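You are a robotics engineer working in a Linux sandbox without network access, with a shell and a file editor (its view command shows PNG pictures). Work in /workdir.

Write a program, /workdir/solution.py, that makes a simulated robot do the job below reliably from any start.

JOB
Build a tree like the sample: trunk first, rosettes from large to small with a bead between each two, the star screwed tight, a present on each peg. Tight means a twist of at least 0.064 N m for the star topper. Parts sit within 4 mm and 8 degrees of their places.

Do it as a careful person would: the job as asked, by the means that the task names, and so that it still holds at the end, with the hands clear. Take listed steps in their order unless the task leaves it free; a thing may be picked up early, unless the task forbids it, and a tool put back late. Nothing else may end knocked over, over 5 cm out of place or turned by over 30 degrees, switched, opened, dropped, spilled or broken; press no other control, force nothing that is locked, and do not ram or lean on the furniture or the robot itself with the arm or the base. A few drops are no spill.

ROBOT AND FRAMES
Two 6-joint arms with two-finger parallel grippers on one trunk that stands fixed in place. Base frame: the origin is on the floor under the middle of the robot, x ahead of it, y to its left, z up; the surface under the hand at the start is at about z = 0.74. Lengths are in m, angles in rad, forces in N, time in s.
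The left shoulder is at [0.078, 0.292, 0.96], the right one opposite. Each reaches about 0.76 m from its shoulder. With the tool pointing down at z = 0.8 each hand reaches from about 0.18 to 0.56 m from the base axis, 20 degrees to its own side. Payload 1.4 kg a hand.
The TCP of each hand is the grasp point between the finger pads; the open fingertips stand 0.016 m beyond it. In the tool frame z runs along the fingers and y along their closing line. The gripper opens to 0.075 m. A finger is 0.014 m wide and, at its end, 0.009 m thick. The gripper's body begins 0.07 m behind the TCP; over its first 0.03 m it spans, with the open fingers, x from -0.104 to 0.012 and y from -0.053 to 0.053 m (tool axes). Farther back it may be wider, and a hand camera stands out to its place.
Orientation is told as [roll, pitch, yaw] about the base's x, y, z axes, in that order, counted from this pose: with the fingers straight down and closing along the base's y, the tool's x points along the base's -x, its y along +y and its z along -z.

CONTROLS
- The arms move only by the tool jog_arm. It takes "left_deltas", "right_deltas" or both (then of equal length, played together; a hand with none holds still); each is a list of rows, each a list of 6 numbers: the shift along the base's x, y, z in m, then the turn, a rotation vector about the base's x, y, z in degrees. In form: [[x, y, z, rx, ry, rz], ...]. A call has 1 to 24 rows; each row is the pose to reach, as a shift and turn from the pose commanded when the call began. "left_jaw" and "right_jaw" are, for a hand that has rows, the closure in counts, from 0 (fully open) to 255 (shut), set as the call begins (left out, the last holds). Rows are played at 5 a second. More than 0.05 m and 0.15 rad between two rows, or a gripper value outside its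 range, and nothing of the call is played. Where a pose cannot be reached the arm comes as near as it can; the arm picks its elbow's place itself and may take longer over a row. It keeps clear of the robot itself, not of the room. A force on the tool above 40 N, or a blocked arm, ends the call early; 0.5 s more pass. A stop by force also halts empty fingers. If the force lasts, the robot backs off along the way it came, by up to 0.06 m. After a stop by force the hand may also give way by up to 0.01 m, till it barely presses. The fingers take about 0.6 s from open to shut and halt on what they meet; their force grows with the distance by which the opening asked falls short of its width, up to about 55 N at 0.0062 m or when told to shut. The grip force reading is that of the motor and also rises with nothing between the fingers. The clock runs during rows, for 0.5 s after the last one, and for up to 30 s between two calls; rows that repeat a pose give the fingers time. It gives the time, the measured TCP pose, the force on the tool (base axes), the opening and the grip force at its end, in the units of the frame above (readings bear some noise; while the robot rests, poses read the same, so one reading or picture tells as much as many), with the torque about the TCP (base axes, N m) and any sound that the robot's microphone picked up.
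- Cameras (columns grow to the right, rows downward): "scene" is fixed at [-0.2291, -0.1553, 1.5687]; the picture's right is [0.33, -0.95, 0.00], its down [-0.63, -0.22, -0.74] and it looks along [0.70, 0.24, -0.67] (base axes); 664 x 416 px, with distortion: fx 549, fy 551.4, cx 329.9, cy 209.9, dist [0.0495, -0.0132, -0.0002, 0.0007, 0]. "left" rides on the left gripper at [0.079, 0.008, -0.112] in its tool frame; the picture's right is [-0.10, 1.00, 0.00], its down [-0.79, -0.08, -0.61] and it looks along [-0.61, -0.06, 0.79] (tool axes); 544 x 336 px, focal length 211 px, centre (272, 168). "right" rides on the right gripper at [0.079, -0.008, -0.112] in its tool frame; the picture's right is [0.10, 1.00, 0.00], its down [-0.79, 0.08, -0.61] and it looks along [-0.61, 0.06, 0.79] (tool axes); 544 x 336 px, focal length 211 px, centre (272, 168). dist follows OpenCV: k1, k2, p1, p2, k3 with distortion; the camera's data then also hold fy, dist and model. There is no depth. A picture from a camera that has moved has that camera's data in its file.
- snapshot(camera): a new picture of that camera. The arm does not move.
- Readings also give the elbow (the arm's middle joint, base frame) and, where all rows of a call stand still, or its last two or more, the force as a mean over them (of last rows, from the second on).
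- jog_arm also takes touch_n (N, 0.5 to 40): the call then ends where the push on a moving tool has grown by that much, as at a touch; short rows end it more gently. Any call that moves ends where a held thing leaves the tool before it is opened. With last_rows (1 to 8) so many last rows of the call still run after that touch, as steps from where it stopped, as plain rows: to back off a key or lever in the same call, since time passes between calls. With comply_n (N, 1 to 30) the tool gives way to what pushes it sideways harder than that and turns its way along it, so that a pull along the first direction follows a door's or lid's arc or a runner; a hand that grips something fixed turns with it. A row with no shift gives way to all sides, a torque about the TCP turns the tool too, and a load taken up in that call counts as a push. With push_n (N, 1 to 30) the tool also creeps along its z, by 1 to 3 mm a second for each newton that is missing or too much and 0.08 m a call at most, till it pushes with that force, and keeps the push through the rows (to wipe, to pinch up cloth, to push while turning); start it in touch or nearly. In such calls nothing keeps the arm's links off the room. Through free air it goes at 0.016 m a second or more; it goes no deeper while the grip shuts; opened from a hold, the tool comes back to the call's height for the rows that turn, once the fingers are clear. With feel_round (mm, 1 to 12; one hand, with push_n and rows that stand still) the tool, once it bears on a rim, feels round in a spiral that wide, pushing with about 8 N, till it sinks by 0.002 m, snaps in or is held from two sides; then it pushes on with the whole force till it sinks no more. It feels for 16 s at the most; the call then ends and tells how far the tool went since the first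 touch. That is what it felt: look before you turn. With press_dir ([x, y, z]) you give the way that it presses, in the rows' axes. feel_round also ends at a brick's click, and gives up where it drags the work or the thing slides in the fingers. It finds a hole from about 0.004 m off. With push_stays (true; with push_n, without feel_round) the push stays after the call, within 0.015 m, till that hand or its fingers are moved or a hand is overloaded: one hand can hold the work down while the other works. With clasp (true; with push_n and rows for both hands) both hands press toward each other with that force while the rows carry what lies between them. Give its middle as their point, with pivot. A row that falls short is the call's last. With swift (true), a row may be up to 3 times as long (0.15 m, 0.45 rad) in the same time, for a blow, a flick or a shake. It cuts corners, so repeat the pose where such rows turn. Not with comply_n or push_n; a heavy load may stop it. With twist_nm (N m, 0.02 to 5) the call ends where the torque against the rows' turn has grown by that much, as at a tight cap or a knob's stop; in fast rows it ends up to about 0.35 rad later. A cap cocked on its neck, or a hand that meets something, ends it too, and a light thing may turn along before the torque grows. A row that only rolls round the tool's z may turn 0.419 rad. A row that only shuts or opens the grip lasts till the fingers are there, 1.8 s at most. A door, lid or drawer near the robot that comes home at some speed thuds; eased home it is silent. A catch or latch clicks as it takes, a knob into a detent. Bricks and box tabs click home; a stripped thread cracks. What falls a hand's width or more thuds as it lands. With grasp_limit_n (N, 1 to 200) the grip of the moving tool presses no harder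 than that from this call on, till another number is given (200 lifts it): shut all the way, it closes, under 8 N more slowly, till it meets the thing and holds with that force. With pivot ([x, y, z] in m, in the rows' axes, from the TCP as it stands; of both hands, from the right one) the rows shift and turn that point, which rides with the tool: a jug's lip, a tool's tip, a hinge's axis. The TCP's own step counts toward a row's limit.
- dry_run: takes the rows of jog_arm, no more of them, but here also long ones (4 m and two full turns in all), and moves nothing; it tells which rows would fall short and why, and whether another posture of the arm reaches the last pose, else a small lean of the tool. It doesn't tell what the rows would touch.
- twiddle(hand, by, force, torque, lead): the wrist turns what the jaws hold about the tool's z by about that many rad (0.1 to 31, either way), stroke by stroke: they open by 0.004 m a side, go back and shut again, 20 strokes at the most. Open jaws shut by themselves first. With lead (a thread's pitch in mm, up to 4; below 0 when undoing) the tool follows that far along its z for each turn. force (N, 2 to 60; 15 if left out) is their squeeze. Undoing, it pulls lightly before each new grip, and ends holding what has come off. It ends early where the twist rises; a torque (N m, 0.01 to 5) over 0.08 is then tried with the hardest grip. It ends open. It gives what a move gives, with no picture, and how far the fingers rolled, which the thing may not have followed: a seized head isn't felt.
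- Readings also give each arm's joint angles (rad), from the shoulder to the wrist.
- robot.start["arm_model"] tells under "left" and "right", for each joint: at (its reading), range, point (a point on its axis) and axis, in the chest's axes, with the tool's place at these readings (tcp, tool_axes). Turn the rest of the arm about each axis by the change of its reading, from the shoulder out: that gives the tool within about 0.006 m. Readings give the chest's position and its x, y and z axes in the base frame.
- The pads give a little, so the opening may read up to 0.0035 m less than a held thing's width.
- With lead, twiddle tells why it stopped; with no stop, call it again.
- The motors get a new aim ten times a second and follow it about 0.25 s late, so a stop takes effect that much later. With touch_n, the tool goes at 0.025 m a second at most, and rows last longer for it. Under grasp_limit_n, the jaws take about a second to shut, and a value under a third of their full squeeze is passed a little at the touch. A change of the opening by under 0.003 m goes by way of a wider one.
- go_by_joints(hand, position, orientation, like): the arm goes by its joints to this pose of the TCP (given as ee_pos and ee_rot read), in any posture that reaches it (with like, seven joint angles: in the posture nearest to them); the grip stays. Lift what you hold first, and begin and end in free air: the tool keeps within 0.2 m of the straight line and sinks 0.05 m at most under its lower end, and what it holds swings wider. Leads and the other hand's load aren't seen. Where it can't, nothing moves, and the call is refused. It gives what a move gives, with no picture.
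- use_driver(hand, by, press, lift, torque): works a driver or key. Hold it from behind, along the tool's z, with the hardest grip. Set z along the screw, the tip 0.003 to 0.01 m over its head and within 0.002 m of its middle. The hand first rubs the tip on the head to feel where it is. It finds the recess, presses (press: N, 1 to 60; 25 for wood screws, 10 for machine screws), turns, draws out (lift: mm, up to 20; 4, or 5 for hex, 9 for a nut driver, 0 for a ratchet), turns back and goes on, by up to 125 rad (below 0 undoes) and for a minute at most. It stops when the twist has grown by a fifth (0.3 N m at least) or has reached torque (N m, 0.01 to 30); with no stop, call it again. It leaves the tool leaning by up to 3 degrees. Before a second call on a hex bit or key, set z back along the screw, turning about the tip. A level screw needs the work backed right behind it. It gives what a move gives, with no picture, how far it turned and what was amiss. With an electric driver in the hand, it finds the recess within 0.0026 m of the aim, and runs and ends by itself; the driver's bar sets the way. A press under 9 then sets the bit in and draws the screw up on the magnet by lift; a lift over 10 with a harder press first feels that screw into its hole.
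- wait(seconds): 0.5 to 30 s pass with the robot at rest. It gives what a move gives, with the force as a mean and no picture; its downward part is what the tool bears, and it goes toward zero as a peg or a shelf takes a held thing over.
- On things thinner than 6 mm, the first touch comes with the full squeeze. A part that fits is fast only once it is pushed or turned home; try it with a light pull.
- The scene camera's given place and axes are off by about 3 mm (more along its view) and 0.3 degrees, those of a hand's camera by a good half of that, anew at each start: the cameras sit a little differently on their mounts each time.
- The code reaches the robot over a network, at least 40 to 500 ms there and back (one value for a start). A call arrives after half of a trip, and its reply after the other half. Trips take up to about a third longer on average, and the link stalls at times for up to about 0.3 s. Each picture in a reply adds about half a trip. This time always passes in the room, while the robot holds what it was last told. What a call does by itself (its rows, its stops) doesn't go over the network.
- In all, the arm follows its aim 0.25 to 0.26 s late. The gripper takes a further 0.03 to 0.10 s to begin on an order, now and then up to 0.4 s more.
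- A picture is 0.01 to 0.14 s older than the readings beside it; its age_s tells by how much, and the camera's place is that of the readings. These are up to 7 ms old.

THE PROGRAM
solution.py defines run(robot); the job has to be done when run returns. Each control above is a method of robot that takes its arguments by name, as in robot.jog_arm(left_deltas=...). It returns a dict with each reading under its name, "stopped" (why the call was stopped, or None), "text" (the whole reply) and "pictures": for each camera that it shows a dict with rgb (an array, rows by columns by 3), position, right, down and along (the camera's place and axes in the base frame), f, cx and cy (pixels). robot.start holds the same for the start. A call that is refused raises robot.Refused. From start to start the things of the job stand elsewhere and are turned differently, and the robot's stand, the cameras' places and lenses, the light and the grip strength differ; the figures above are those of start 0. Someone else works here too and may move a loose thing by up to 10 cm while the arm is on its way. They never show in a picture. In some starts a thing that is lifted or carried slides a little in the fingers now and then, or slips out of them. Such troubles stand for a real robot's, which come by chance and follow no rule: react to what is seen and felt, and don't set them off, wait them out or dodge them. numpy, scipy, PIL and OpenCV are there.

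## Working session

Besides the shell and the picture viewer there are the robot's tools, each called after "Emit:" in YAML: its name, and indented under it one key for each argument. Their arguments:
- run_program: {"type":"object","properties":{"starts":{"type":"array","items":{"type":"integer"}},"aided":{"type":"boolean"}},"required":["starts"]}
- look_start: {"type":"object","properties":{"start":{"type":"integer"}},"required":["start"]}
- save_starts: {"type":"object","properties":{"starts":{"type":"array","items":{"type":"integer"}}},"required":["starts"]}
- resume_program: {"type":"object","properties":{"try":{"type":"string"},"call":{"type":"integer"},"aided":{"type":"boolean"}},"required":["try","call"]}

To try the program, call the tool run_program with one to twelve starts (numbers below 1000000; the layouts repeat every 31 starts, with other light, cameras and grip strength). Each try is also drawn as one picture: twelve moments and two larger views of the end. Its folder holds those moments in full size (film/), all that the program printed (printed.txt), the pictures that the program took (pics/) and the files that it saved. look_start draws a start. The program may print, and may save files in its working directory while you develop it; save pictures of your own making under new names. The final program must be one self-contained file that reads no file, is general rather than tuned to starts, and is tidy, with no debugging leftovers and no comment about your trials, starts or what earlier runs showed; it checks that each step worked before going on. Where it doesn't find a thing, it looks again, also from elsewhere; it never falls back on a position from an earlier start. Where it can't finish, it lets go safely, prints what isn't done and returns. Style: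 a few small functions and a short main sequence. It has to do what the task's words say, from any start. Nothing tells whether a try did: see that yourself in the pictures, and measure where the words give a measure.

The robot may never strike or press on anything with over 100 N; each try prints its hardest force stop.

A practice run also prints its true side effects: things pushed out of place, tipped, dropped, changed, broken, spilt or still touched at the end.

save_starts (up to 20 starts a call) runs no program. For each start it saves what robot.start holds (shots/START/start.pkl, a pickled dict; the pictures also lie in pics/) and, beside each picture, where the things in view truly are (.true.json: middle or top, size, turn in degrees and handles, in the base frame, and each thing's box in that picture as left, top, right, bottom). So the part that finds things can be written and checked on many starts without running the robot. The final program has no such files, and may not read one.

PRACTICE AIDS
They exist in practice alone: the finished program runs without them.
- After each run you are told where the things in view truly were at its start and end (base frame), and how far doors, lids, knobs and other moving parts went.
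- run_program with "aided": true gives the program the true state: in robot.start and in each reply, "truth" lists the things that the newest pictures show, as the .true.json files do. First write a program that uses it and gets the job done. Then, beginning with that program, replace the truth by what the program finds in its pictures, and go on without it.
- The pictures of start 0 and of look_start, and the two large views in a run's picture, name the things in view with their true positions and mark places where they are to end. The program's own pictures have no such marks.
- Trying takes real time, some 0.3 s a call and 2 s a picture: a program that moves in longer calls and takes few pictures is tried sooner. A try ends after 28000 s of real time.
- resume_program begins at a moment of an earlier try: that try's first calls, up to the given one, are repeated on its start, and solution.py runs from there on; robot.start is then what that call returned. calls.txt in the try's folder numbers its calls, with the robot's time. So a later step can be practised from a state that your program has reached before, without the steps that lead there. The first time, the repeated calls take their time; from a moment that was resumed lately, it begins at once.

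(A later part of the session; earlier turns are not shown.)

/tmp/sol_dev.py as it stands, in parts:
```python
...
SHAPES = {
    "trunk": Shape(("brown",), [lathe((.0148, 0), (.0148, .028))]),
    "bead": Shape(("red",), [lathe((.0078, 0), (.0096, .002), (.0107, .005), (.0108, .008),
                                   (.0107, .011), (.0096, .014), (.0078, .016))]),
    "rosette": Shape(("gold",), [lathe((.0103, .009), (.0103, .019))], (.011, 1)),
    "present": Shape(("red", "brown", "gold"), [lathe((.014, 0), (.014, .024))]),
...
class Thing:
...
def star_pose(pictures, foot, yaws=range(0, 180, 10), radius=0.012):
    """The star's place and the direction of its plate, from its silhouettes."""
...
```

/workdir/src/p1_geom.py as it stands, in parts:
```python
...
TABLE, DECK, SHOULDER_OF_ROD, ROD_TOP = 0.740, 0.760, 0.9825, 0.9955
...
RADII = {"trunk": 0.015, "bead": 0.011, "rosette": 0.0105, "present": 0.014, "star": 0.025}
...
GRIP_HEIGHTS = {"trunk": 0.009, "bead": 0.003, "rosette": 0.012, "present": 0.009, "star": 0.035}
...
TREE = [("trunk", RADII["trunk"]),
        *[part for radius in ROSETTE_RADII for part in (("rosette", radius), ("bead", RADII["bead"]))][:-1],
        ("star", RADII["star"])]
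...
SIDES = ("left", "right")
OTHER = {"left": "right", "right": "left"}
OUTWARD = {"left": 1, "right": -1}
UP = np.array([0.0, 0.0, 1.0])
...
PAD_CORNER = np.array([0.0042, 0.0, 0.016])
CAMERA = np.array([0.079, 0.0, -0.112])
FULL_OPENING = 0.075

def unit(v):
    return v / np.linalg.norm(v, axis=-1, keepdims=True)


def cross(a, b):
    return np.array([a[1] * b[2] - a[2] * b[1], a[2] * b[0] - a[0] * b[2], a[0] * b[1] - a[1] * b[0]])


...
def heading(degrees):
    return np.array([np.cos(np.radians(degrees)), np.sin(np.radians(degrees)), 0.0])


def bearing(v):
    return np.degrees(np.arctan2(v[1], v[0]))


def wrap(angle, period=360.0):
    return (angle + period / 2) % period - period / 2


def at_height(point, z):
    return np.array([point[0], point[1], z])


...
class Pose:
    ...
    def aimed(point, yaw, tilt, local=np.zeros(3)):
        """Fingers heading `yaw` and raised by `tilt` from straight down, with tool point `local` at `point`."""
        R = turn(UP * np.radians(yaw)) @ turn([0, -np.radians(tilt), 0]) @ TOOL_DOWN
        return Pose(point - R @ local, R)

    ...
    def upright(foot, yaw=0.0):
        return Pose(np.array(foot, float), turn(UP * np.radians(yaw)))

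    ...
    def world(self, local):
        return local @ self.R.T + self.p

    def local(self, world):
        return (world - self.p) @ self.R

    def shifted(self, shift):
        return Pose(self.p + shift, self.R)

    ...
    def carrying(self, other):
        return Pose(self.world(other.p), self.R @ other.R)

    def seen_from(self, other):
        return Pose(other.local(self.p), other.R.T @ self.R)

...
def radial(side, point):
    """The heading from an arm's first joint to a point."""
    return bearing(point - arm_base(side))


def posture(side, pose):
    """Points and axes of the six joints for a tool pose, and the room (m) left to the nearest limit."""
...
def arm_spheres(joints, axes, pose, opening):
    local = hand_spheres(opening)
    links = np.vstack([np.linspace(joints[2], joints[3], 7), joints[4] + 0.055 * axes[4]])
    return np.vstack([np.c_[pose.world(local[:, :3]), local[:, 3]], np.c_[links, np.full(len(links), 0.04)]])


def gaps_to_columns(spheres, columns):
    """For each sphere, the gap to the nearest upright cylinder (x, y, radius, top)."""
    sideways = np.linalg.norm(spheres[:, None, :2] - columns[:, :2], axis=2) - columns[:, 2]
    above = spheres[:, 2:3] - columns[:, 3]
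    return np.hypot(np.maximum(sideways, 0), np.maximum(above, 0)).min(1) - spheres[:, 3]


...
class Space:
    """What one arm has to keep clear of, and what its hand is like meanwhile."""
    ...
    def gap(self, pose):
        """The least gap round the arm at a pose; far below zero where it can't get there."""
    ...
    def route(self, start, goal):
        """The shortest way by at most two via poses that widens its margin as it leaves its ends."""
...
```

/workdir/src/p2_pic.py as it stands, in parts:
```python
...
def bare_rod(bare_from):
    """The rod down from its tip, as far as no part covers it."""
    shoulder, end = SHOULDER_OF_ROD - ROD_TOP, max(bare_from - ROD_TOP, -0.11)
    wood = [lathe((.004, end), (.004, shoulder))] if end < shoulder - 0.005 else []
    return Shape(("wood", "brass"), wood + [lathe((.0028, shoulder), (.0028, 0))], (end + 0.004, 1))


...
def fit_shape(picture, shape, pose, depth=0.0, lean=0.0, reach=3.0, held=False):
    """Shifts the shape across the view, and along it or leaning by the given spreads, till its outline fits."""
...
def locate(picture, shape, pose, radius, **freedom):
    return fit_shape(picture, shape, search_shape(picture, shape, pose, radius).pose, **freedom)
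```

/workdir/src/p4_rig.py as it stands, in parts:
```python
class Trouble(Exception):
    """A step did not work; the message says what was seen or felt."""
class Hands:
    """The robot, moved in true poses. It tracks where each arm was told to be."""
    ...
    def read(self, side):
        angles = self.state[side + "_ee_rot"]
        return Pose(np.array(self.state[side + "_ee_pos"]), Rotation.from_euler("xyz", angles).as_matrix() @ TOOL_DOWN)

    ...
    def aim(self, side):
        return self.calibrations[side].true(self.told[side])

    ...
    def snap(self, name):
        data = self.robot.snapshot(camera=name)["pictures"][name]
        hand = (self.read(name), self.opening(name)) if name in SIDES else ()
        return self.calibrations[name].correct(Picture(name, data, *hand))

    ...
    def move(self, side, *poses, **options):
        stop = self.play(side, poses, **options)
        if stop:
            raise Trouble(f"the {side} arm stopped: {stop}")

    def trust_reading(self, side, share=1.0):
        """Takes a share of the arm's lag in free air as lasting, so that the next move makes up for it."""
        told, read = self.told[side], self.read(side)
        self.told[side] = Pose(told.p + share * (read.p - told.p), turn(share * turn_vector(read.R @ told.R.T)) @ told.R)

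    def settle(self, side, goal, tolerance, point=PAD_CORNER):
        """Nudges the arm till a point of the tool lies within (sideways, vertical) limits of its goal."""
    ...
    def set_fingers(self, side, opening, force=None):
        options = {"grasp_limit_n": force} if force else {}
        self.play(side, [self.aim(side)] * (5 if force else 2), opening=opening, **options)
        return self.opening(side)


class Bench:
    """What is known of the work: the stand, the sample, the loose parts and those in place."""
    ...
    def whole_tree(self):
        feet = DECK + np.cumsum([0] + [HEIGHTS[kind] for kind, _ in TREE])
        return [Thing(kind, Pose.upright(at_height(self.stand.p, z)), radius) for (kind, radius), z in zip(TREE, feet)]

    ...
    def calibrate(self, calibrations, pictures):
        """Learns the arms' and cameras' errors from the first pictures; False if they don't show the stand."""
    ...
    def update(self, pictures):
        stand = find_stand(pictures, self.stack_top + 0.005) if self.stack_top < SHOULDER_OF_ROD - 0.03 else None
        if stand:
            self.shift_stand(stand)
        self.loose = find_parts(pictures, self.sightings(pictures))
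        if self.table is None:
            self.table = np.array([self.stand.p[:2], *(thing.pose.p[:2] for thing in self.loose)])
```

```bash
cd /workdir; cat > src/p5_job.py <<'E'


@dataclass
class Grasp:
    side: str
    thing: Thing
    yaw: float
    tilt: float
    width: float
    gap: float = -1.0
    merit: float = -1.0

    @property
    def opening(self):
        return min(self.width + (0.045 if self.thing.kind == "star" else 0.022), FULL_OPENING)

    def pose(self, foot=None):
        foot = self.thing.pose.p if foot is None else foot
        return Pose.aimed(foot + UP * GRIP_HEIGHTS[self.thing.kind], self.yaw, self.tilt, PAD_CORNER)

    def hover(self):
        rise = self.thing.height - GRIP_HEIGHTS[self.thing.kind] + 0.014
        return self.pose().shifted(UP * rise - 0.015 * heading(self.yaw))


@dataclass
class Hold:
    """A part in a hand; `grip` is its pose in the tool's axes."""
    side: str
    thing: Thing
    grip: Pose
    width: float

    @property
    def tilt(self):
        return np.degrees(np.arctan2(-self.grip.R[0, 2], -self.grip.R[2, 2]))

    def tool_for(self, foot, yaw, tilt=None):
        """The tool's pose that puts the part's foot there, upright unless the tool is tilted further about the pads."""
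        pose = Pose.aimed(foot, yaw, self.tilt, self.grip.p)
        pads = foot + UP * (GRIP_HEIGHTS[self.thing.kind] + 0.005)
        return pose.turned(pose.R[:, 1] * np.radians(self.tilt - (tilt or self.tilt)), pads)

    def spheres(self):
        thing, rim = self.thing, self.thing.radius - 0.01
        if thing.kind == "rosette":
            spheres = [(*(rim * heading(angle) + UP * 0.008), 0.011) for angle in range(0, 360, 20)]
        else:
            spheres = [(0, 0, z, thing.radius) for z in (thing.radius * 0.8, thing.height - thing.radius * 0.8)]
        return np.array([(*self.grip.world(np.array(sphere[:3])), sphere[3]) for sphere in spheres])


class Job:
    def __init__(self, robot):
        self.hands, self.bench, self.hold = Hands(robot), Bench(), None

    # Getting about

    def space(self, side, opening=None, things=None, alone=False):
        columns = self.bench.columns(self.bench.things() if things is None else things)
        load = self.hold.spheres() if self.hold and self.hold.side == side else None
        return Space(side, columns, self.hands.opening(side) if opening is None else opening, load,
                     None if alone else self.hands.spheres(OTHER[side]))

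    def go(self, side, goal, opening=None):
        way = self.space(side, opening).route(self.hands.pose(side), goal)
        if way is None and not (self.hold and self.hold.side != side):
            self.park(OTHER[side], detour=False)
            way = self.space(side, opening).route(self.hands.pose(side), goal)
        if way is None:
            raise Trouble(f"the {side} arm has no free way")
        self.hands.move(side, *[pose for via in way[:-1] for pose in (via, via)], goal, opening=opening)
        self.hands.trust_reading(side, 0.6)

    def park(self, side, detour=True):
        goal = Pose.aimed(np.array([0.33, 0.38 * OUTWARD[side], 1.02]), 15 * OUTWARD[side], 30)
        if detour:
            self.go(side, goal)
        else:
            self.hands.move(side, *self.space(side).route(self.hands.pose(side), goal) or [])

    def make_room(self, side, *poses):
        """Parks the other arm if it is near any of these poses."""
        if any(self.space(side).gap(pose) < min(0.03, self.space(side, alone=True).gap(pose)) for pose in poses):
            self.park(OTHER[side])

    def survey(self, shift=0.0):
        """Looks over the table from three poses of each hand and through the scene camera."""
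        pictures = []
        for x, y, z, yaw, tilt in ((.27, .15, 1.04, -5, 8), (.34, .17, 1.06, -15, 33), (.32, .36, 1.05, 5, 22)):
            for side in SIDES:
                goal = Pose.aimed(np.array([x, (y + shift) * OUTWARD[side], z]), yaw * OUTWARD[side], tilt)
                self.go(side, goal, FULL_OPENING)
                pictures.append(self.hands.snap(side))
        pictures.append(self.hands.snap("scene"))
        if not self.bench.stand and not self.bench.calibrate(self.hands.calibrations, pictures):
            raise Trouble("the stand is not to be seen")
        self.bench.update(pictures)

    # Taking and leaving parts

    def grasps(self, thing, side, things, to_rod):
        """Ways for one hand to take a part among these things, each with its merit."""
        outward, rod = radial(side, thing.pose.p), self.bench.stand.p
        headings = [(outward + off, 2 * RADII[thing.kind], abs(off) * 2e-5) for off in range(-90, 91, 10)]
        if thing.kind == "star":
            plate = bearing(thing.pose.R[:, 0])
            headings = [(plate + quarter + off, 0.048 if quarter % 180 else 0.010,
                         abs(off) * 1e-4 + (0.005 if quarter % 180 else 0))
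                        for quarter in range(0, 360, 90) for off in (-16, -8, 0, 8, 16)]
        columns = self.bench.columns([other for other in things if other is not thing])
        for tilt in (25, 30, 35, 40, 44, 47, 50, 53, 56, 59):
            over_rod = Pose.aimed(rod + UP * (GRIP_HEIGHTS[thing.kind] + HOVER), radial(side, rod), tilt, PAD_CORNER)
            if to_rod and posture(side, over_rod)[2] < 0.006:
                continue
            for yaw, width, cost in headings:
                grasp = Grasp(side, thing, yaw, tilt, width)
                space = Space(side, columns, grasp.opening)
                grasp.gap = min(space.gap(grasp.pose()), space.gap(grasp.hover()))
                grasp.merit = min(grasp.gap, 0.012) - cost - abs(tilt - 46) * 1e-4
                yield grasp

    def best_grasp(self, candidates, sides=SIDES, things=None, to_rod=False):
        things = self.bench.things() if things is None else things
        grasps = (grasp for thing in candidates for side in sides for grasp in self.grasps(thing, side, things, to_rod))
        return max(grasps, key=lambda grasp: grasp.merit, default=None)

    def close_look(self, side, thing):
        """The part's pose as this hand's camera finds it from close by, or None."""
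        picture, pose = self.hands.snap(side), thing.pose
        if thing.kind == "star":
            pose = star_pose([picture], pose.p, radius=0.02) or pose
        fit = locate(picture, SHAPES[thing.kind], pose, 0.025)
        ray = unit(fit.pose.p - picture.pose.p)
        by_table = (TABLE - picture.pose.p[2]) / ray[2]
        sized = fit_shape(picture, SHAPES[thing.kind], Pose(picture.pose.p + ray * by_table, pose.R), depth=0.01)
        if sized.support < 0.55 or abs(sized.pose.p[2] - TABLE) > 0.009:
            return None
        distance = np.median([by_table, *(np.linalg.norm(p - picture.pose.p) for p in (sized.pose.p, thing.pose.p))])
        return Pose(picture.pose.p + unit(sized.pose.p - picture.pose.p) * distance, pose.R)

    def pick(self, candidates, sides=SIDES, to_rod=False):
        for _ in range(3):
            grasp = self.best_grasp(candidates, sides, to_rod=to_rod)
            if grasp is None or grasp.gap < -0.003:
                raise Trouble("the part is not to be seen" if grasp is None else "no hand can get at the part")
            side, thing, planned = grasp.side, grasp.thing, grasp.thing.pose
            self.make_room(side, grasp.hover(), grasp.pose())
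            self.go(side, grasp.hover(), grasp.opening)
            seen = self.close_look(side, thing)
            if seen is None:
                raise Trouble(f"the {thing.kind} is not where it was")
            thing.pose = Pose(at_height(seen.p, TABLE), seen.R)
            turned = abs(wrap(bearing(seen.R[:, 0]) - bearing(planned.R[:, 0]), 180))
            if np.linalg.norm(seen.p - planned.p) < 0.01 and turned < 12:
                return self.take(grasp, seen)
            candidates = [thing]
        raise Trouble("the part does not stay put")

    def take(self, grasp, seen):
        side, thing, goal = grasp.side, grasp.thing, grasp.pose(seen.p)
        above = goal.shifted(UP * 0.006)
        self.hands.move(side, goal.shifted(UP * 0.018), above, step=0.012)
        self.hands.trust_reading(side, 0.7)
        self.hands.move(side, goal, step=0.003)
        self.hands.settle(side, goal, (0.002, 0.0012))
        width = self.hands.set_fingers(side, 0, GRIP_FORCE)
        tool = self.hands.pose(side)
        if not -0.006 < width - grasp.width < 0.004:
            self.hands.set_fingers(side, grasp.opening)
            self.hands.move(side, grasp.hover())
            raise Trouble(f"the fingers closed to {width * 1000:.0f} mm on the {thing.kind}")
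        plate = tool.yaw + (90 if grasp.width > 0.04 else 0)
        foot = tool.local(seen.p) * [1, 0, 1]
        self.hold = Hold(side, thing, Pose(foot, Pose.upright(seen.p, plate).seen_from(tool).R), width)
        self.bench.loose.remove(thing)
        self.hands.move(side, goal.shifted(UP * 0.04), step=0.015)

    def let_go(self):
        """Opens the fingers and draws the hand back from the part."""
        side, thing, width = self.hold.side, self.hold.thing, self.hold.width
        self.hold = None
        self.hands.set_fingers(side, min(width + (0.04 if thing.kind == "star" else 0.014), FULL_OPENING))
        here = self.hands.aim(side)
        self.hands.move(side, here.shifted(UP * 0.012 - heading(here.yaw) * (RADII[thing.kind] + 0.025)), step=0.015)

    def free_spot(self, thing, side, taker, tilt):
        """A heading and place to stand a part with one hand, where `taker` can get it with the tree built."""
        others = [other for other in self.bench.loose if other is not thing]
        later = [*others, *self.bench.whole_tree()]
        columns = self.bench.columns(later)
        hull = cv2.convexHull(self.bench.table.astype(np.float32))
        spots = [np.array([x, y, TABLE]) for x in np.arange(0.3, 0.7, 0.02) for y in np.arange(-0.5, 0.5, 0.02)
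                 if cv2.pointPolygonTest(hull, (x, y), True) > 0]
        room = gaps_to_columns(np.c_[spots, np.full(len(spots), thing.radius)], columns)
        needed = [self.best_grasp([other], to_rod=other.kind != "present") for other in others]
        needed = [(grasp, grasp.pose()) for grasp in needed if grasp]
        lanes = [arm_spheres(*posture(grasp.side, pose)[:2], pose, grasp.opening) for grasp, pose in needed]
        for k in np.argsort(-room)[:np.sum(room > 0.015)]:
            trial = Thing(thing.kind, Pose.upright(spots[k]), thing.radius)
            if lanes and gaps_to_columns(np.vstack(lanes), np.array([[*spots[k][:2], thing.radius, TABLE + thing.height]])).min() < 0.008:
                continue
            for yaw in radial(side, spots[k]) + np.array([0, -20, 20, -40, 40]):
                leave = Grasp(side, trial, yaw, tilt, 2 * RADII[thing.kind])
                space = Space(side, self.bench.columns([*others, *self.bench.tree]), leave.opening)
                if min(space.gap(leave.pose()), space.gap(leave.pose().shifted(-0.04 * heading(yaw)))) > min(0.008, space.gap(leave.hover()) - 0.02) > 0 \
                        and self.best_grasp([trial], [taker], later).gap > 0.008:
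                    return spots[k], yaw
        raise Trouble("there is no free place on the table")

    def set_down(self, taker=None):
        hold = self.hold
        spot, yaw = self.free_spot(hold.thing, hold.side, taker or hold.side, hold.tilt)
        goal = hold.tool_for(spot, yaw)
        self.make_room(hold.side, goal, goal.shifted(UP * 0.04))
        self.go(hold.side, goal.shifted(UP * 0.04))
        self.hands.move(hold.side, goal.shifted(-UP * 0.002), step=0.008)
        hold.thing.pose = Pose.upright(spot, bearing(self.hands.pose(hold.side).carrying(hold.grip).R[:, 0]))
        self.bench.loose.append(hold.thing)
        self.let_go()

    # Fitting parts onto the rod and the pegs

    def watch(self, side, point, worker, elevations):
        """Brings one hand's camera to where it sees a point from beside the hand that works there."""
        space = self.space(side, FULL_OPENING)
        space.other_arm = np.vstack([arm_spheres(*posture(OTHER[side], worker)[:2], worker, self.hold.width),
                                     np.c_[worker.world(self.hold.spheres()[:, :3]), self.hold.spheres()[:, 3]]])
        views = []
        for off, distance, elevation in itertools.product(range(-40, 41, 10), (.25, .28, .31), elevations):
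            yaw = radial(side, point) + off
            camera = point + distance * (UP * np.tan(np.radians(elevation)) - heading(yaw))
            pose = Pose.aimed(camera, yaw, 60 - elevation, CAMERA)
            sight = np.c_[np.linspace(camera, point, 30)[10:-3], np.zeros(17)]
            views.append((min(space.gap(pose), 0.025) + min(gaps_to_columns(sight, space.columns).min(), 0.012)
                          + 0.02 * abs(np.sin(np.radians(yaw - worker.yaw))) - 0.02 * distance - abs(off) * 3e-5, pose))
        pose = max(views, key=lambda view: view[0])[1]
        if np.linalg.norm(pose.p - self.hands.pose(side).p) > 0.012 or self.hands.opening(side) < 0.07:
            self.go(side, pose, FULL_OPENING)

    def offset_from(self, pin, shape):
        """The held part's foot as seen from the top of a pin, by both hands' cameras."""
        hold = self.hold
        part = self.hands.pose(hold.side).carrying(hold.grip)
        rows, gaps = [], []
        for side in (hold.side, OTHER[hold.side]):
            picture = self.hands.snap(side)
            foot = locate(picture, SHAPES[hold.thing.kind], part, 0.012)
            top = locate(picture, shape, pin, 0.012)
            if min(foot.support, top.support) < 0.3:
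                raise Trouble(f"the {side} camera does not show the {hold.thing.kind} over its pin")
            rows.append(unit(cross(top.pose.p - picture.pose.p, UP)))
            gaps.append(rows[-1] @ (foot.pose.p - top.pose.p))
        rise = unit(cross(rows[-1], pin.p - picture.pose.p))
        level = rise @ (foot.pose.p - (top.pose.p if shape is SHAPES["peg"] else pin.p))
        return np.linalg.solve([*rows, rise], [*gaps, level])

    def foot(self):
        return self.hands.pose(self.hold.side).world(self.hold.grip.p)

    def line_up(self, pin, shape, yaw, hover):
        """Brings the held part just over a pin; returns the pin's top as the carrying arm reckons it."""
        hold = self.hold
        for _ in range(3):
            offset = self.offset_from(pin, shape)
            top = self.foot() - offset
            if np.linalg.norm(offset[:2]) < 0.003:
                break
            self.hands.move(hold.side, hold.tool_for(top + UP * hover, yaw), step=0.005)
            self.hands.trust_reading(hold.side, 0.6)
        goal = hold.tool_for(top + UP * 0.004, yaw)
        self.hands.move(hold.side, goal, step=0.004)
        self.hands.settle(hold.side, goal, (0.0007, 0.003), hold.grip.p)
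        return top

    def sink(self, top, yaw, depth):
        """Lowers the part onto a pin, circling lightly wherever it catches; True once it is that deep."""
        hold, stalls = self.hold, 0
        while stalls < 4:
            level = self.foot()[2]
            if level < top[2] - depth:
                return True
            below = at_height(top, level - 0.010)
            circle = [0.0012 * stalls * heading(angle) for angle in range(0, 450, 45) if stalls]
            self.hands.move(hold.side, *(hold.tool_for(below + off, yaw) for off in [*circle, 0]), step=0.003)
            stalls = 0 if self.foot()[2] < level - 0.005 else stalls + 1
        return False

    def bring_to_rod(self):
        """Carries the held part over the rod and lines it up; returns the rod's tip and the hand's heading."""
        hold, tip = self.hold, self.bench.stand.p
        yaw = radial(hold.side, tip)
        over = hold.tool_for(tip + UP * HOVER, yaw)
        self.watch(OTHER[hold.side], tip + UP * 0.01, over, [4])
        self.go(hold.side, over)
        return self.line_up(self.bench.stand, bare_rod(self.bench.stack_top), yaw, HOVER), yaw

    def thread(self):
        """Slips the held part onto the rod and guides it down onto the stack."""
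        hold, seat = self.hold, self.bench.stack_top
        tip, yaw = self.bring_to_rod()
        if not self.sink(tip, yaw, min(0.02, ROD_TOP - seat - 0.008)):
            self.hands.move(hold.side, hold.tool_for(tip + UP * HOVER, yaw), step=0.01)
            raise Trouble(f"the {hold.thing.kind} does not go onto the rod")
        tilt = max(hold.tilt, 59) if ROD_TOP - seat > 0.085 else hold.tilt
        space = self.space(hold.side, things=self.bench.things())
        space.load, start, way = None, self.foot()[2], []
        for z in np.arange(seat + 0.003 + tip[2] - ROD_TOP, start, 0.008)[::-1]:
            pose = hold.tool_for(at_height(tip, z), yaw, np.interp(start - z, (0, 0.05), (hold.tilt, tilt)))
            if start - z > 0.06 and space.gap(pose) < 0.001:
                break
            way.append(pose)
        self.hands.move(hold.side, *way)
        self.let_go()
        self.check_seat(hold, Pose.upright(at_height(tip, seat + tip[2] - ROD_TOP)))
        hold.thing.pose = Pose.upright(at_height(self.bench.stand.p, seat))
        self.bench.tree.append(hold.thing)

    def check_seat(self, hold, seat):
        fit = locate(self.hands.snap(hold.side), SHAPES[hold.thing.kind], seat, 0.012)
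        if fit.support < 0.35 or np.linalg.norm(fit.pose.p - seat.p) > 0.007:
            print(f"the {hold.thing.kind} does not sit in its place", fit.support, fit.pose.p - seat.p)

    def parts(self, kind, radius=None):
        return [thing for thing in self.bench.loose
                if thing.kind == kind and (radius is None or abs(thing.radius - radius) < 0.0045)]

    def stack(self, kind, radius):
        if not self.hold:
            self.pick(self.parts(kind, radius), to_rod=True)
        self.thread()


def run(robot):
    job = Job(robot)
    job.survey()
    for kind, radius in TREE[:-1]:
        for attempt in range(3):
            try:
                job.stack(kind, radius)
                break
            except Trouble as trouble:
                print("trouble:", trouble)
                if job.hold and job.hands.opening(job.hold.side) < job.hold.width - 0.005:
                    job.hold = None
                if job.hold and attempt:
                    job.set_down()
                if not job.hold:
                    job.survey()
        else:
            break
    for side in SIDES:
        job.park(side)
E
python - <<'E'
g=open('/workdir/src/p1_geom.py').read()
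g=g.replace("FULL_OPENING = 0.075","FULL_OPENING, GRIP_FORCE, HOVER = 0.075, 15, 0.013")
open('/workdir/src/p1_geom.py','w').write(g)
E
cat > dev/debug.py <<'E'


# ---------------- development only ----------------
import pickle, time, traceback
np.set_printoptions(precision=1, suppress=True, linewidth=200)
_LOG = open("log.txt", "w"); _PICS = []; _FITS = []; _J = []
def _log(*a):
    t = _J[0].hands.state["time"] if _J else 0
    print("%6.1f" % t, *a, file=_LOG); _LOG.flush()
def print_both(*a):
    _log("PRINT", *a); __import__("builtins").print(*a)
_print = print
def print(*a, **k):
    if k: return _print(*a, **k)
    _log("PRINT", *a); _print(*a)
def _wrap(owner, name, after=None, before=None):
    f = getattr(owner, name) if not isinstance(owner, dict) else owner[name]
    def g(*a, **k):
        if before: before(*a, **k)
        r = f(*a, **k)
        if after: after(r, *a, **k)
        return r
    if isinstance(owner, dict): owner[name] = g
    else: setattr(owner, name, g)
def _mm(v): return (np.asarray(v) * 1e3).round(1).tolist()
_wrap(Job, "__init__", lambda r, s, *a: _J.append(s))
class _Spy:
    def __init__(s, robot): s.r = robot; s.start = robot.start; s.n = 0; s.Refused = robot.Refused; s.truth = None
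    def __getattr__(s, name):
        def call(**k):
            r = getattr(s.r, name)(**k); s.n += 1
            if name == "snapshot": s.last = r; s.truth = r.get("truth")
            if r.get("stopped") or r.get("heard") or any("reach" in x for x in r): _log("CALL", s.n, name, "stopped:", r.get("stopped"), "heard:", r.get("heard"), [x for x in r if "reach" in x])
            return r
        return call
def _snapped(p, s, name):
    p.n = len(_PICS)
    _PICS.append(dict(name=name, data=s.robot.last["pictures"][name], pose=(p.pose.p, p.pose.R), truth=s.robot.truth, call=s.robot.n,
                      state={a: b for a, b in s.state.items() if a not in ("pictures", "truth", "text")}))
_wrap(Hands, "snap", _snapped)
def _located(fit, picture, shape, pose, radius, **k):
    if hasattr(picture, "n"):
        _FITS.append(dict(n=picture.n, shape=(shape.colours, shape.pieces, shape.shown), start=(pose.p, pose.R), fit=(fit.pose.p, fit.pose.R), support=fit.support))
        _log("   locate #%d" % picture.n, picture.name, shape.colours[-1], "sup %.2f" % fit.support, _mm(fit.pose.p - pose.p))
_wrap(globals(), "locate", _located)
def _lag(s, side): return _mm(s.read(side).p - s.told[side].p)
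_wrap(Hands, "play", lambda r, s, side, poses, **k: _log("      play", s.robot.n, side[0], len(poses), "at", _mm(s.pose(side).world(PAD_CORNER)), "yt %.0f %.0f" % (s.pose(side).yaw, s.pose(side).tilt), "lag", _lag(s, side), "w %.1f" % (s.opening(side) * 1e3), "F", s.state[side + "_wrist_force"], "Tz", s.state[side + "_wrist_torque"][2], r or ""))
_wrap(Job, "take", lambda r, s, g, seen: _log("took; width %.1f" % (s.hold.width * 1e3), "foot-corner", _mm(g.pose().R @ (s.hold.grip.p - PAD_CORNER))),
      lambda s, g, seen: _log("TAKE", g.thing.kind, "r%.0f" % (g.thing.radius * 1e3), g.side, "yaw%+.0f tilt %d gap %.0f" % (wrap(g.yaw - radial(g.side, seen.p)), g.tilt, g.gap * 1e3), _mm(seen.p), "call", s.hands.robot.n))
_wrap(Job, "offset_from", lambda r, s, *a, **k: _log("offset", _mm(r), "top-pin", _mm(s.foot() - r - a[0].p)))
_wrap(Job, "sink", lambda r, s, top, *a, **k: _log("sink", r, _mm(s.foot() - top)))
_wrap(Job, "survey", lambda r, s, *a, **k: _log("SURVEY", _mm(s.bench.stand.p), "yaw %.1f" % bearing(s.bench.stand.R[:, 0]), [(t.kind[:2], round(t.radius * 1e3), *np.round(t.pose.p[:2] * 1e3).astype(int).tolist()) for t in s.bench.loose]))
_run = run
def run(robot):
    try:
        _run(_Spy(robot))
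    except Exception:
        _log(traceback.format_exc()); _print(traceback.format_exc()[-600:])
    finally:
        cal = {n: c.values for n, c in _J[0].hands.calibrations.items()}
        pickle.dump((_PICS, _FITS, cal), open("debug.pkl", "wb"))
E
cat > dev/mk.sh <<'E'
#!/bin/bash
# dev/mk.sh [extra files]: builds solution.py with the debug wrapper; "dev/mk.sh final" builds the clean one
cd /workdir
if [ "$1" = final ]; then cat src/p*.py > solution.py; else cat src/p*.py "$@" dev/debug.py > solution.py; fi
python -m py_compile solution.py && wc -l solution.py
E
chmod +x dev/mk.sh; dev/mk.sh
```

```text
1245 solution.py
```

Emit:
run_program:
  starts: [0,3,8]
  aided: true

```text
start 0: the program ran to its end; ended at 441 s after 313 calls; force stops 0; side effects: rt rosette is still touched; picture: runs/009_start0/film.png
truly, at the start (base frame, m): tree stand middle [0.489, 0.07, 0.868], turned -88.0 degrees; tree trunk middle [0.362, -0.124, 0.754], turned -62.0 degrees; paper rosette middle [0.59, 0.304, 0.749], turned -72.0 degrees; spacer bead middle [0.469, 0.258, 0.748], turned -96.0 degrees; paper rosette middle [0.642, -0.086, 0.749], turned -96.0 degrees; spacer bead middle [0.356, 0.189, 0.748], turned 107.0 degrees; paper rosette middle [0.47, 0.486, 0.749], turned -123.0 degrees; spacer bead middle [0.342, 0.093, 0.748], turned -99.0 degrees; paper rosette middle [0.536, -0.283, 0.749], turned 65.0 degrees; spacer bead middle [0.446, -0.079, 0.748], turned -61.0 degrees; paper rosette middle [0.382, 0.267, 0.749], turned -103.0 degrees; spacer bead middle [0.331, 0.013, 0.748], turned -93.0 degrees; paper rosette middle [0.487, -0.167, 0.749], turned -94.0 degrees; round present middle [0.61, 0.146, 0.755], turned -51.0 degrees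; round present middle [0.637, 0.041, 0.755], turned 43.0 degrees; star topper middle [0.634, -0.286, 0.774], turned 124.0 degrees
truly, at the end (base frame, m): tree stand middle [0.489, 0.07, 0.868], turned -88.0 degrees; paper rosette middle [0.49, 0.07, 0.797], turned -95.0 degrees; paper rosette middle [0.49, 0.07, 0.832], turned -71.0 degrees; paper rosette middle [0.49, 0.07, 0.867], turned 175.0 degrees; spacer bead middle [0.489, 0.07, 0.919], turned -98.0 degrees; paper rosette middle [0.49, 0.07, 0.902], turned 108.0 degrees; paper rosette middle [0.489, 0.071, 0.937], turned -142.0 degrees; spacer bead middle [0.489, 0.071, 0.954], turned -76.0 degrees; paper rosette middle [0.483, -0.164, 0.784], turned -94.0 degrees; star topper middle [0.634, -0.286, 0.774], turned 124.0 degrees; sample tree middle [0.857, -0.033, 0.897], turned -118.0 degrees
trouble: the bead does not go onto the rod
trouble: the rosette does not go onto the rod
trouble: the right arm stopped: right hand out of reach, approached as far as the arm can
trouble: the right arm stopped: right hand out of reach, approached as far as the arm can
_down()
    ~~~~~~~~~~~~^^
  File "solution.py", line 1047, in set_down
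    self.go(hold.side, goal.shifted(UP * 0.04))
    ~~~~~~~^^^^^^^^^^^^^^^^^^^^^^^^^^^^^^^^^^^^
  File "solution.py", line 903, in go
    self.hands.move(side, *[pose for via in way[:-1] for pose in (via, via)], goal, opening=opening)
    ~~~~~~~~~~~~~~~^^^^^^^^^^^^^^^^^^^^^^^^^^^^^^^^^^^^^^^^^^^^^^^^^^^^^^^^^^^^^^^^^^^^^^^^^^^^^^^^^
  File "solution.py", line 734, in move
    raise Trouble(f"the {side} arm stopped: {stop}")
<run_path>.Trouble: the left arm stopped: left hand out of reach, approached as far as the arm can

start 3: the program ran to its end; ended at 393 s after 242 calls; force stops 0; side effects: none; picture: runs/009_start3/film.png
truly, at the start (base frame, m): tree stand middle [0.512, 0.064, 0.868], turned -89.0 degrees; tree trunk middle [0.404, -0.089, 0.754], turned -60.0 degrees; paper rosette middle [0.693, 0.281, 0.749], turned -89.0 degrees; spacer bead middle [0.389, 0.191, 0.748], turned -88.0 degrees; paper rosette middle [0.606, -0.146, 0.749], turned -93.0 degrees; spacer bead middle [0.491, 0.226, 0.748], turned -88.0 degrees; paper rosette middle [0.458, 0.427, 0.749], turned -72.0 degrees; spacer bead middle [0.395, 0.119, 0.748], turned -102.0 degrees; paper rosette middle [0.614, -0.283, 0.749], turned 74.0 degrees; spacer bead middle [0.387, 0.071, 0.748], turned -96.0 degrees; paper rosette middle [0.554, 0.289, 0.749], turned -91.0 degrees; spacer bead middle [0.392, -0.014, 0.748], turned -105.0 degrees; paper rosette middle [0.5, -0.135, 0.749], turned -90.0 degrees; round present middle [0.56, 0.211, 0.755], turned -121.0 degrees; round present middle [0.614, -0.016, 0.755], turned -42.0 degrees; star topper middle [0.427, -0.157, 0.774], turned -23.0 degrees
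truly, at the end (base frame, m): tree stand middle [0.512, 0.064, 0.868], turned -89.0 degrees; paper rosette middle [0.513, 0.064, 0.797], turned -54.0 degrees; spacer bead middle [0.425, 0.264, 0.748], turned -75.0 degrees; paper rosette middle [0.606, -0.146, 0.749], turned -93.0 degrees; spacer bead middle [0.684, 0.239, 0.748], turned -121.0 degrees; paper rosette middle [0.458, 0.427, 0.749], turned -72.0 degrees; spacer bead middle [0.395, 0.119, 0.748], turned -102.0 degrees; paper rosette middle [0.614, -0.283, 0.749], turned 74.0 degrees; spacer bead middle [0.387, 0.071, 0.748], turned -96.0 degrees; paper rosette middle [0.554, 0.289, 0.749], turned -91.0 degrees; spacer bead middle [0.512, 0.063, 0.815], turned -69.0 degrees; paper rosette middle [0.5, -0.135, 0.749], turned -90.0 degrees; round present middle [0.56, 0.211, 0.755], turned -121.0 degrees; round present middle [0.614, -0.016, 0.755], turned -42.0 degrees; star topper middle [0.427, -0.157, 0.774], turned -23.0 degrees; elf thigh middle [0.427, -0.595, 0.758], turned -90.0 degrees
trouble: the right arm stopped: right hand out of reach, approached as far as the arm can
trouble: the right arm stopped: right hand out of reach, approached as far as the arm can
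trouble: the fingers closed to 0 mm on the rosette
trouble: the fingers closed to 0 mm on the rosette
trouble: the left arm stopped: stopped in row 10 (left hand): the held thing left the tool; the commanded pose is now the measured one
trouble: the bead does not go onto the rod
trouble: the bead does not go onto the rod

start 8: the program ran to its end; ended at 218 s after 135 calls; force stops 0; side effects: none; picture: runs/009_start8/film.png
truly, at the start (base frame, m): tree stand middle [0.519, -0.103, 0.868], turned -90.0 degrees; tree trunk middle [0.406, -0.237, 0.754], turned 120.0 degrees; paper rosette middle [0.644, 0.149, 0.749], turned -87.0 degrees; spacer bead middle [0.414, 0.054, 0.748], turned -92.0 degrees; paper rosette middle [0.653, -0.3, 0.749], turned -86.0 degrees; spacer bead middle [0.487, 0.044, 0.748], turned -71.0 degrees; paper rosette middle [0.442, 0.285, 0.749], turned -25.0 degrees; spacer bead middle [0.397, -0.051, 0.748], turned 18.0 degrees; paper rosette middle [0.503, -0.479, 0.749], turned -117.0 degrees; spacer bead middle [0.382, -0.13, 0.748], turned -102.0 degrees; paper rosette middle [0.454, 0.129, 0.749], turned -73.0 degrees; spacer bead middle [0.428, -0.107, 0.748], turned -85.0 degrees; paper rosette middle [0.544, -0.275, 0.749], turned -94.0 degrees; round present middle [0.648, -0.04, 0.755], turned 151.0 degrees; round present middle [0.637, -0.142, 0.755], turned -115.0 degrees; star topper middle [0.639, -0.444, 0.774], turned 142.0 degrees
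truly, at the end (base frame, m): tree stand middle [0.52, -0.103, 0.868], turned -90.0 degrees; paper rosette middle [0.52, -0.103, 0.797], turned -109.0 degrees; spacer bead middle [0.598, 0.095, 0.748], turned -121.0 degrees; paper rosette middle [0.653, -0.3, 0.749], turned -86.0 degrees; spacer bead middle [0.487, 0.044, 0.748], turned -71.0 degrees; paper rosette middle [0.442, 0.285, 0.749], turned -25.0 degrees; spacer bead middle [0.463, -0.36, 0.748], turned -31.0 degrees; paper rosette middle [0.503, -0.479, 0.749], turned -117.0 degrees; spacer bead middle [0.382, -0.13, 0.748], turned -102.0 degrees; paper rosette middle [0.454, 0.129, 0.749], turned -73.0 degrees; spacer bead middle [0.428, -0.107, 0.748], turned -85.0 degrees; paper rosette middle [0.544, -0.275, 0.749], turned -94.0 degrees; round present middle [0.648, -0.04, 0.755], turned 151.0 degrees; round present middle [0.637, -0.142, 0.755], turned -115.0 degrees; star topper middle [0.639, -0.444, 0.774], turned 142.0 degrees
trouble: the left camera does not show the bead over its pin
trouble: the bead does not go onto the rod
trouble: the left camera does not show the bead over its pin
```

```bash
cd /workdir; ls; ls src dev runs; wc -l src/*.py dev/debug.py
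```

```text
__pycache__
dev
pics
runs
shots
solution.py
src
start0
dev:
a.png
a8.py
a9.py
base.py
c1.py
c10.py
c2.py
c3.py
c4.py
c5.py
c6.py
c7.py
c8.py
c9.py
cal.pkl
debug.py
e1.py
e2.py
e3.py
e4.py
e5.py
e6.py
f1.py
f2.py
k0.py
k1.py
kin.py
l1.py
l2.py
lay.py
lib.py
m.png
mk.sh
mont.py
ov.py
p1.py
s1.py
show.py
t1.py
v1.py
zoom.py

runs:
003_start0
004_start0
005_start0
006_start0
007_start3
007_start5
007_start7
007_start8
008_start1
008_start2
009_start0
009_start3
009_start8

src:
p1_geom.py
p2_pic.py
p3_map.py
p4_rig.py
p5_job.py
  221 src/p1_geom.py
  213 src/p2_pic.py
  243 src/p3_map.py
  154 src/p4_rig.py
  353 src/p5_job.py
   61 dev/debug.py
 1245 total
```

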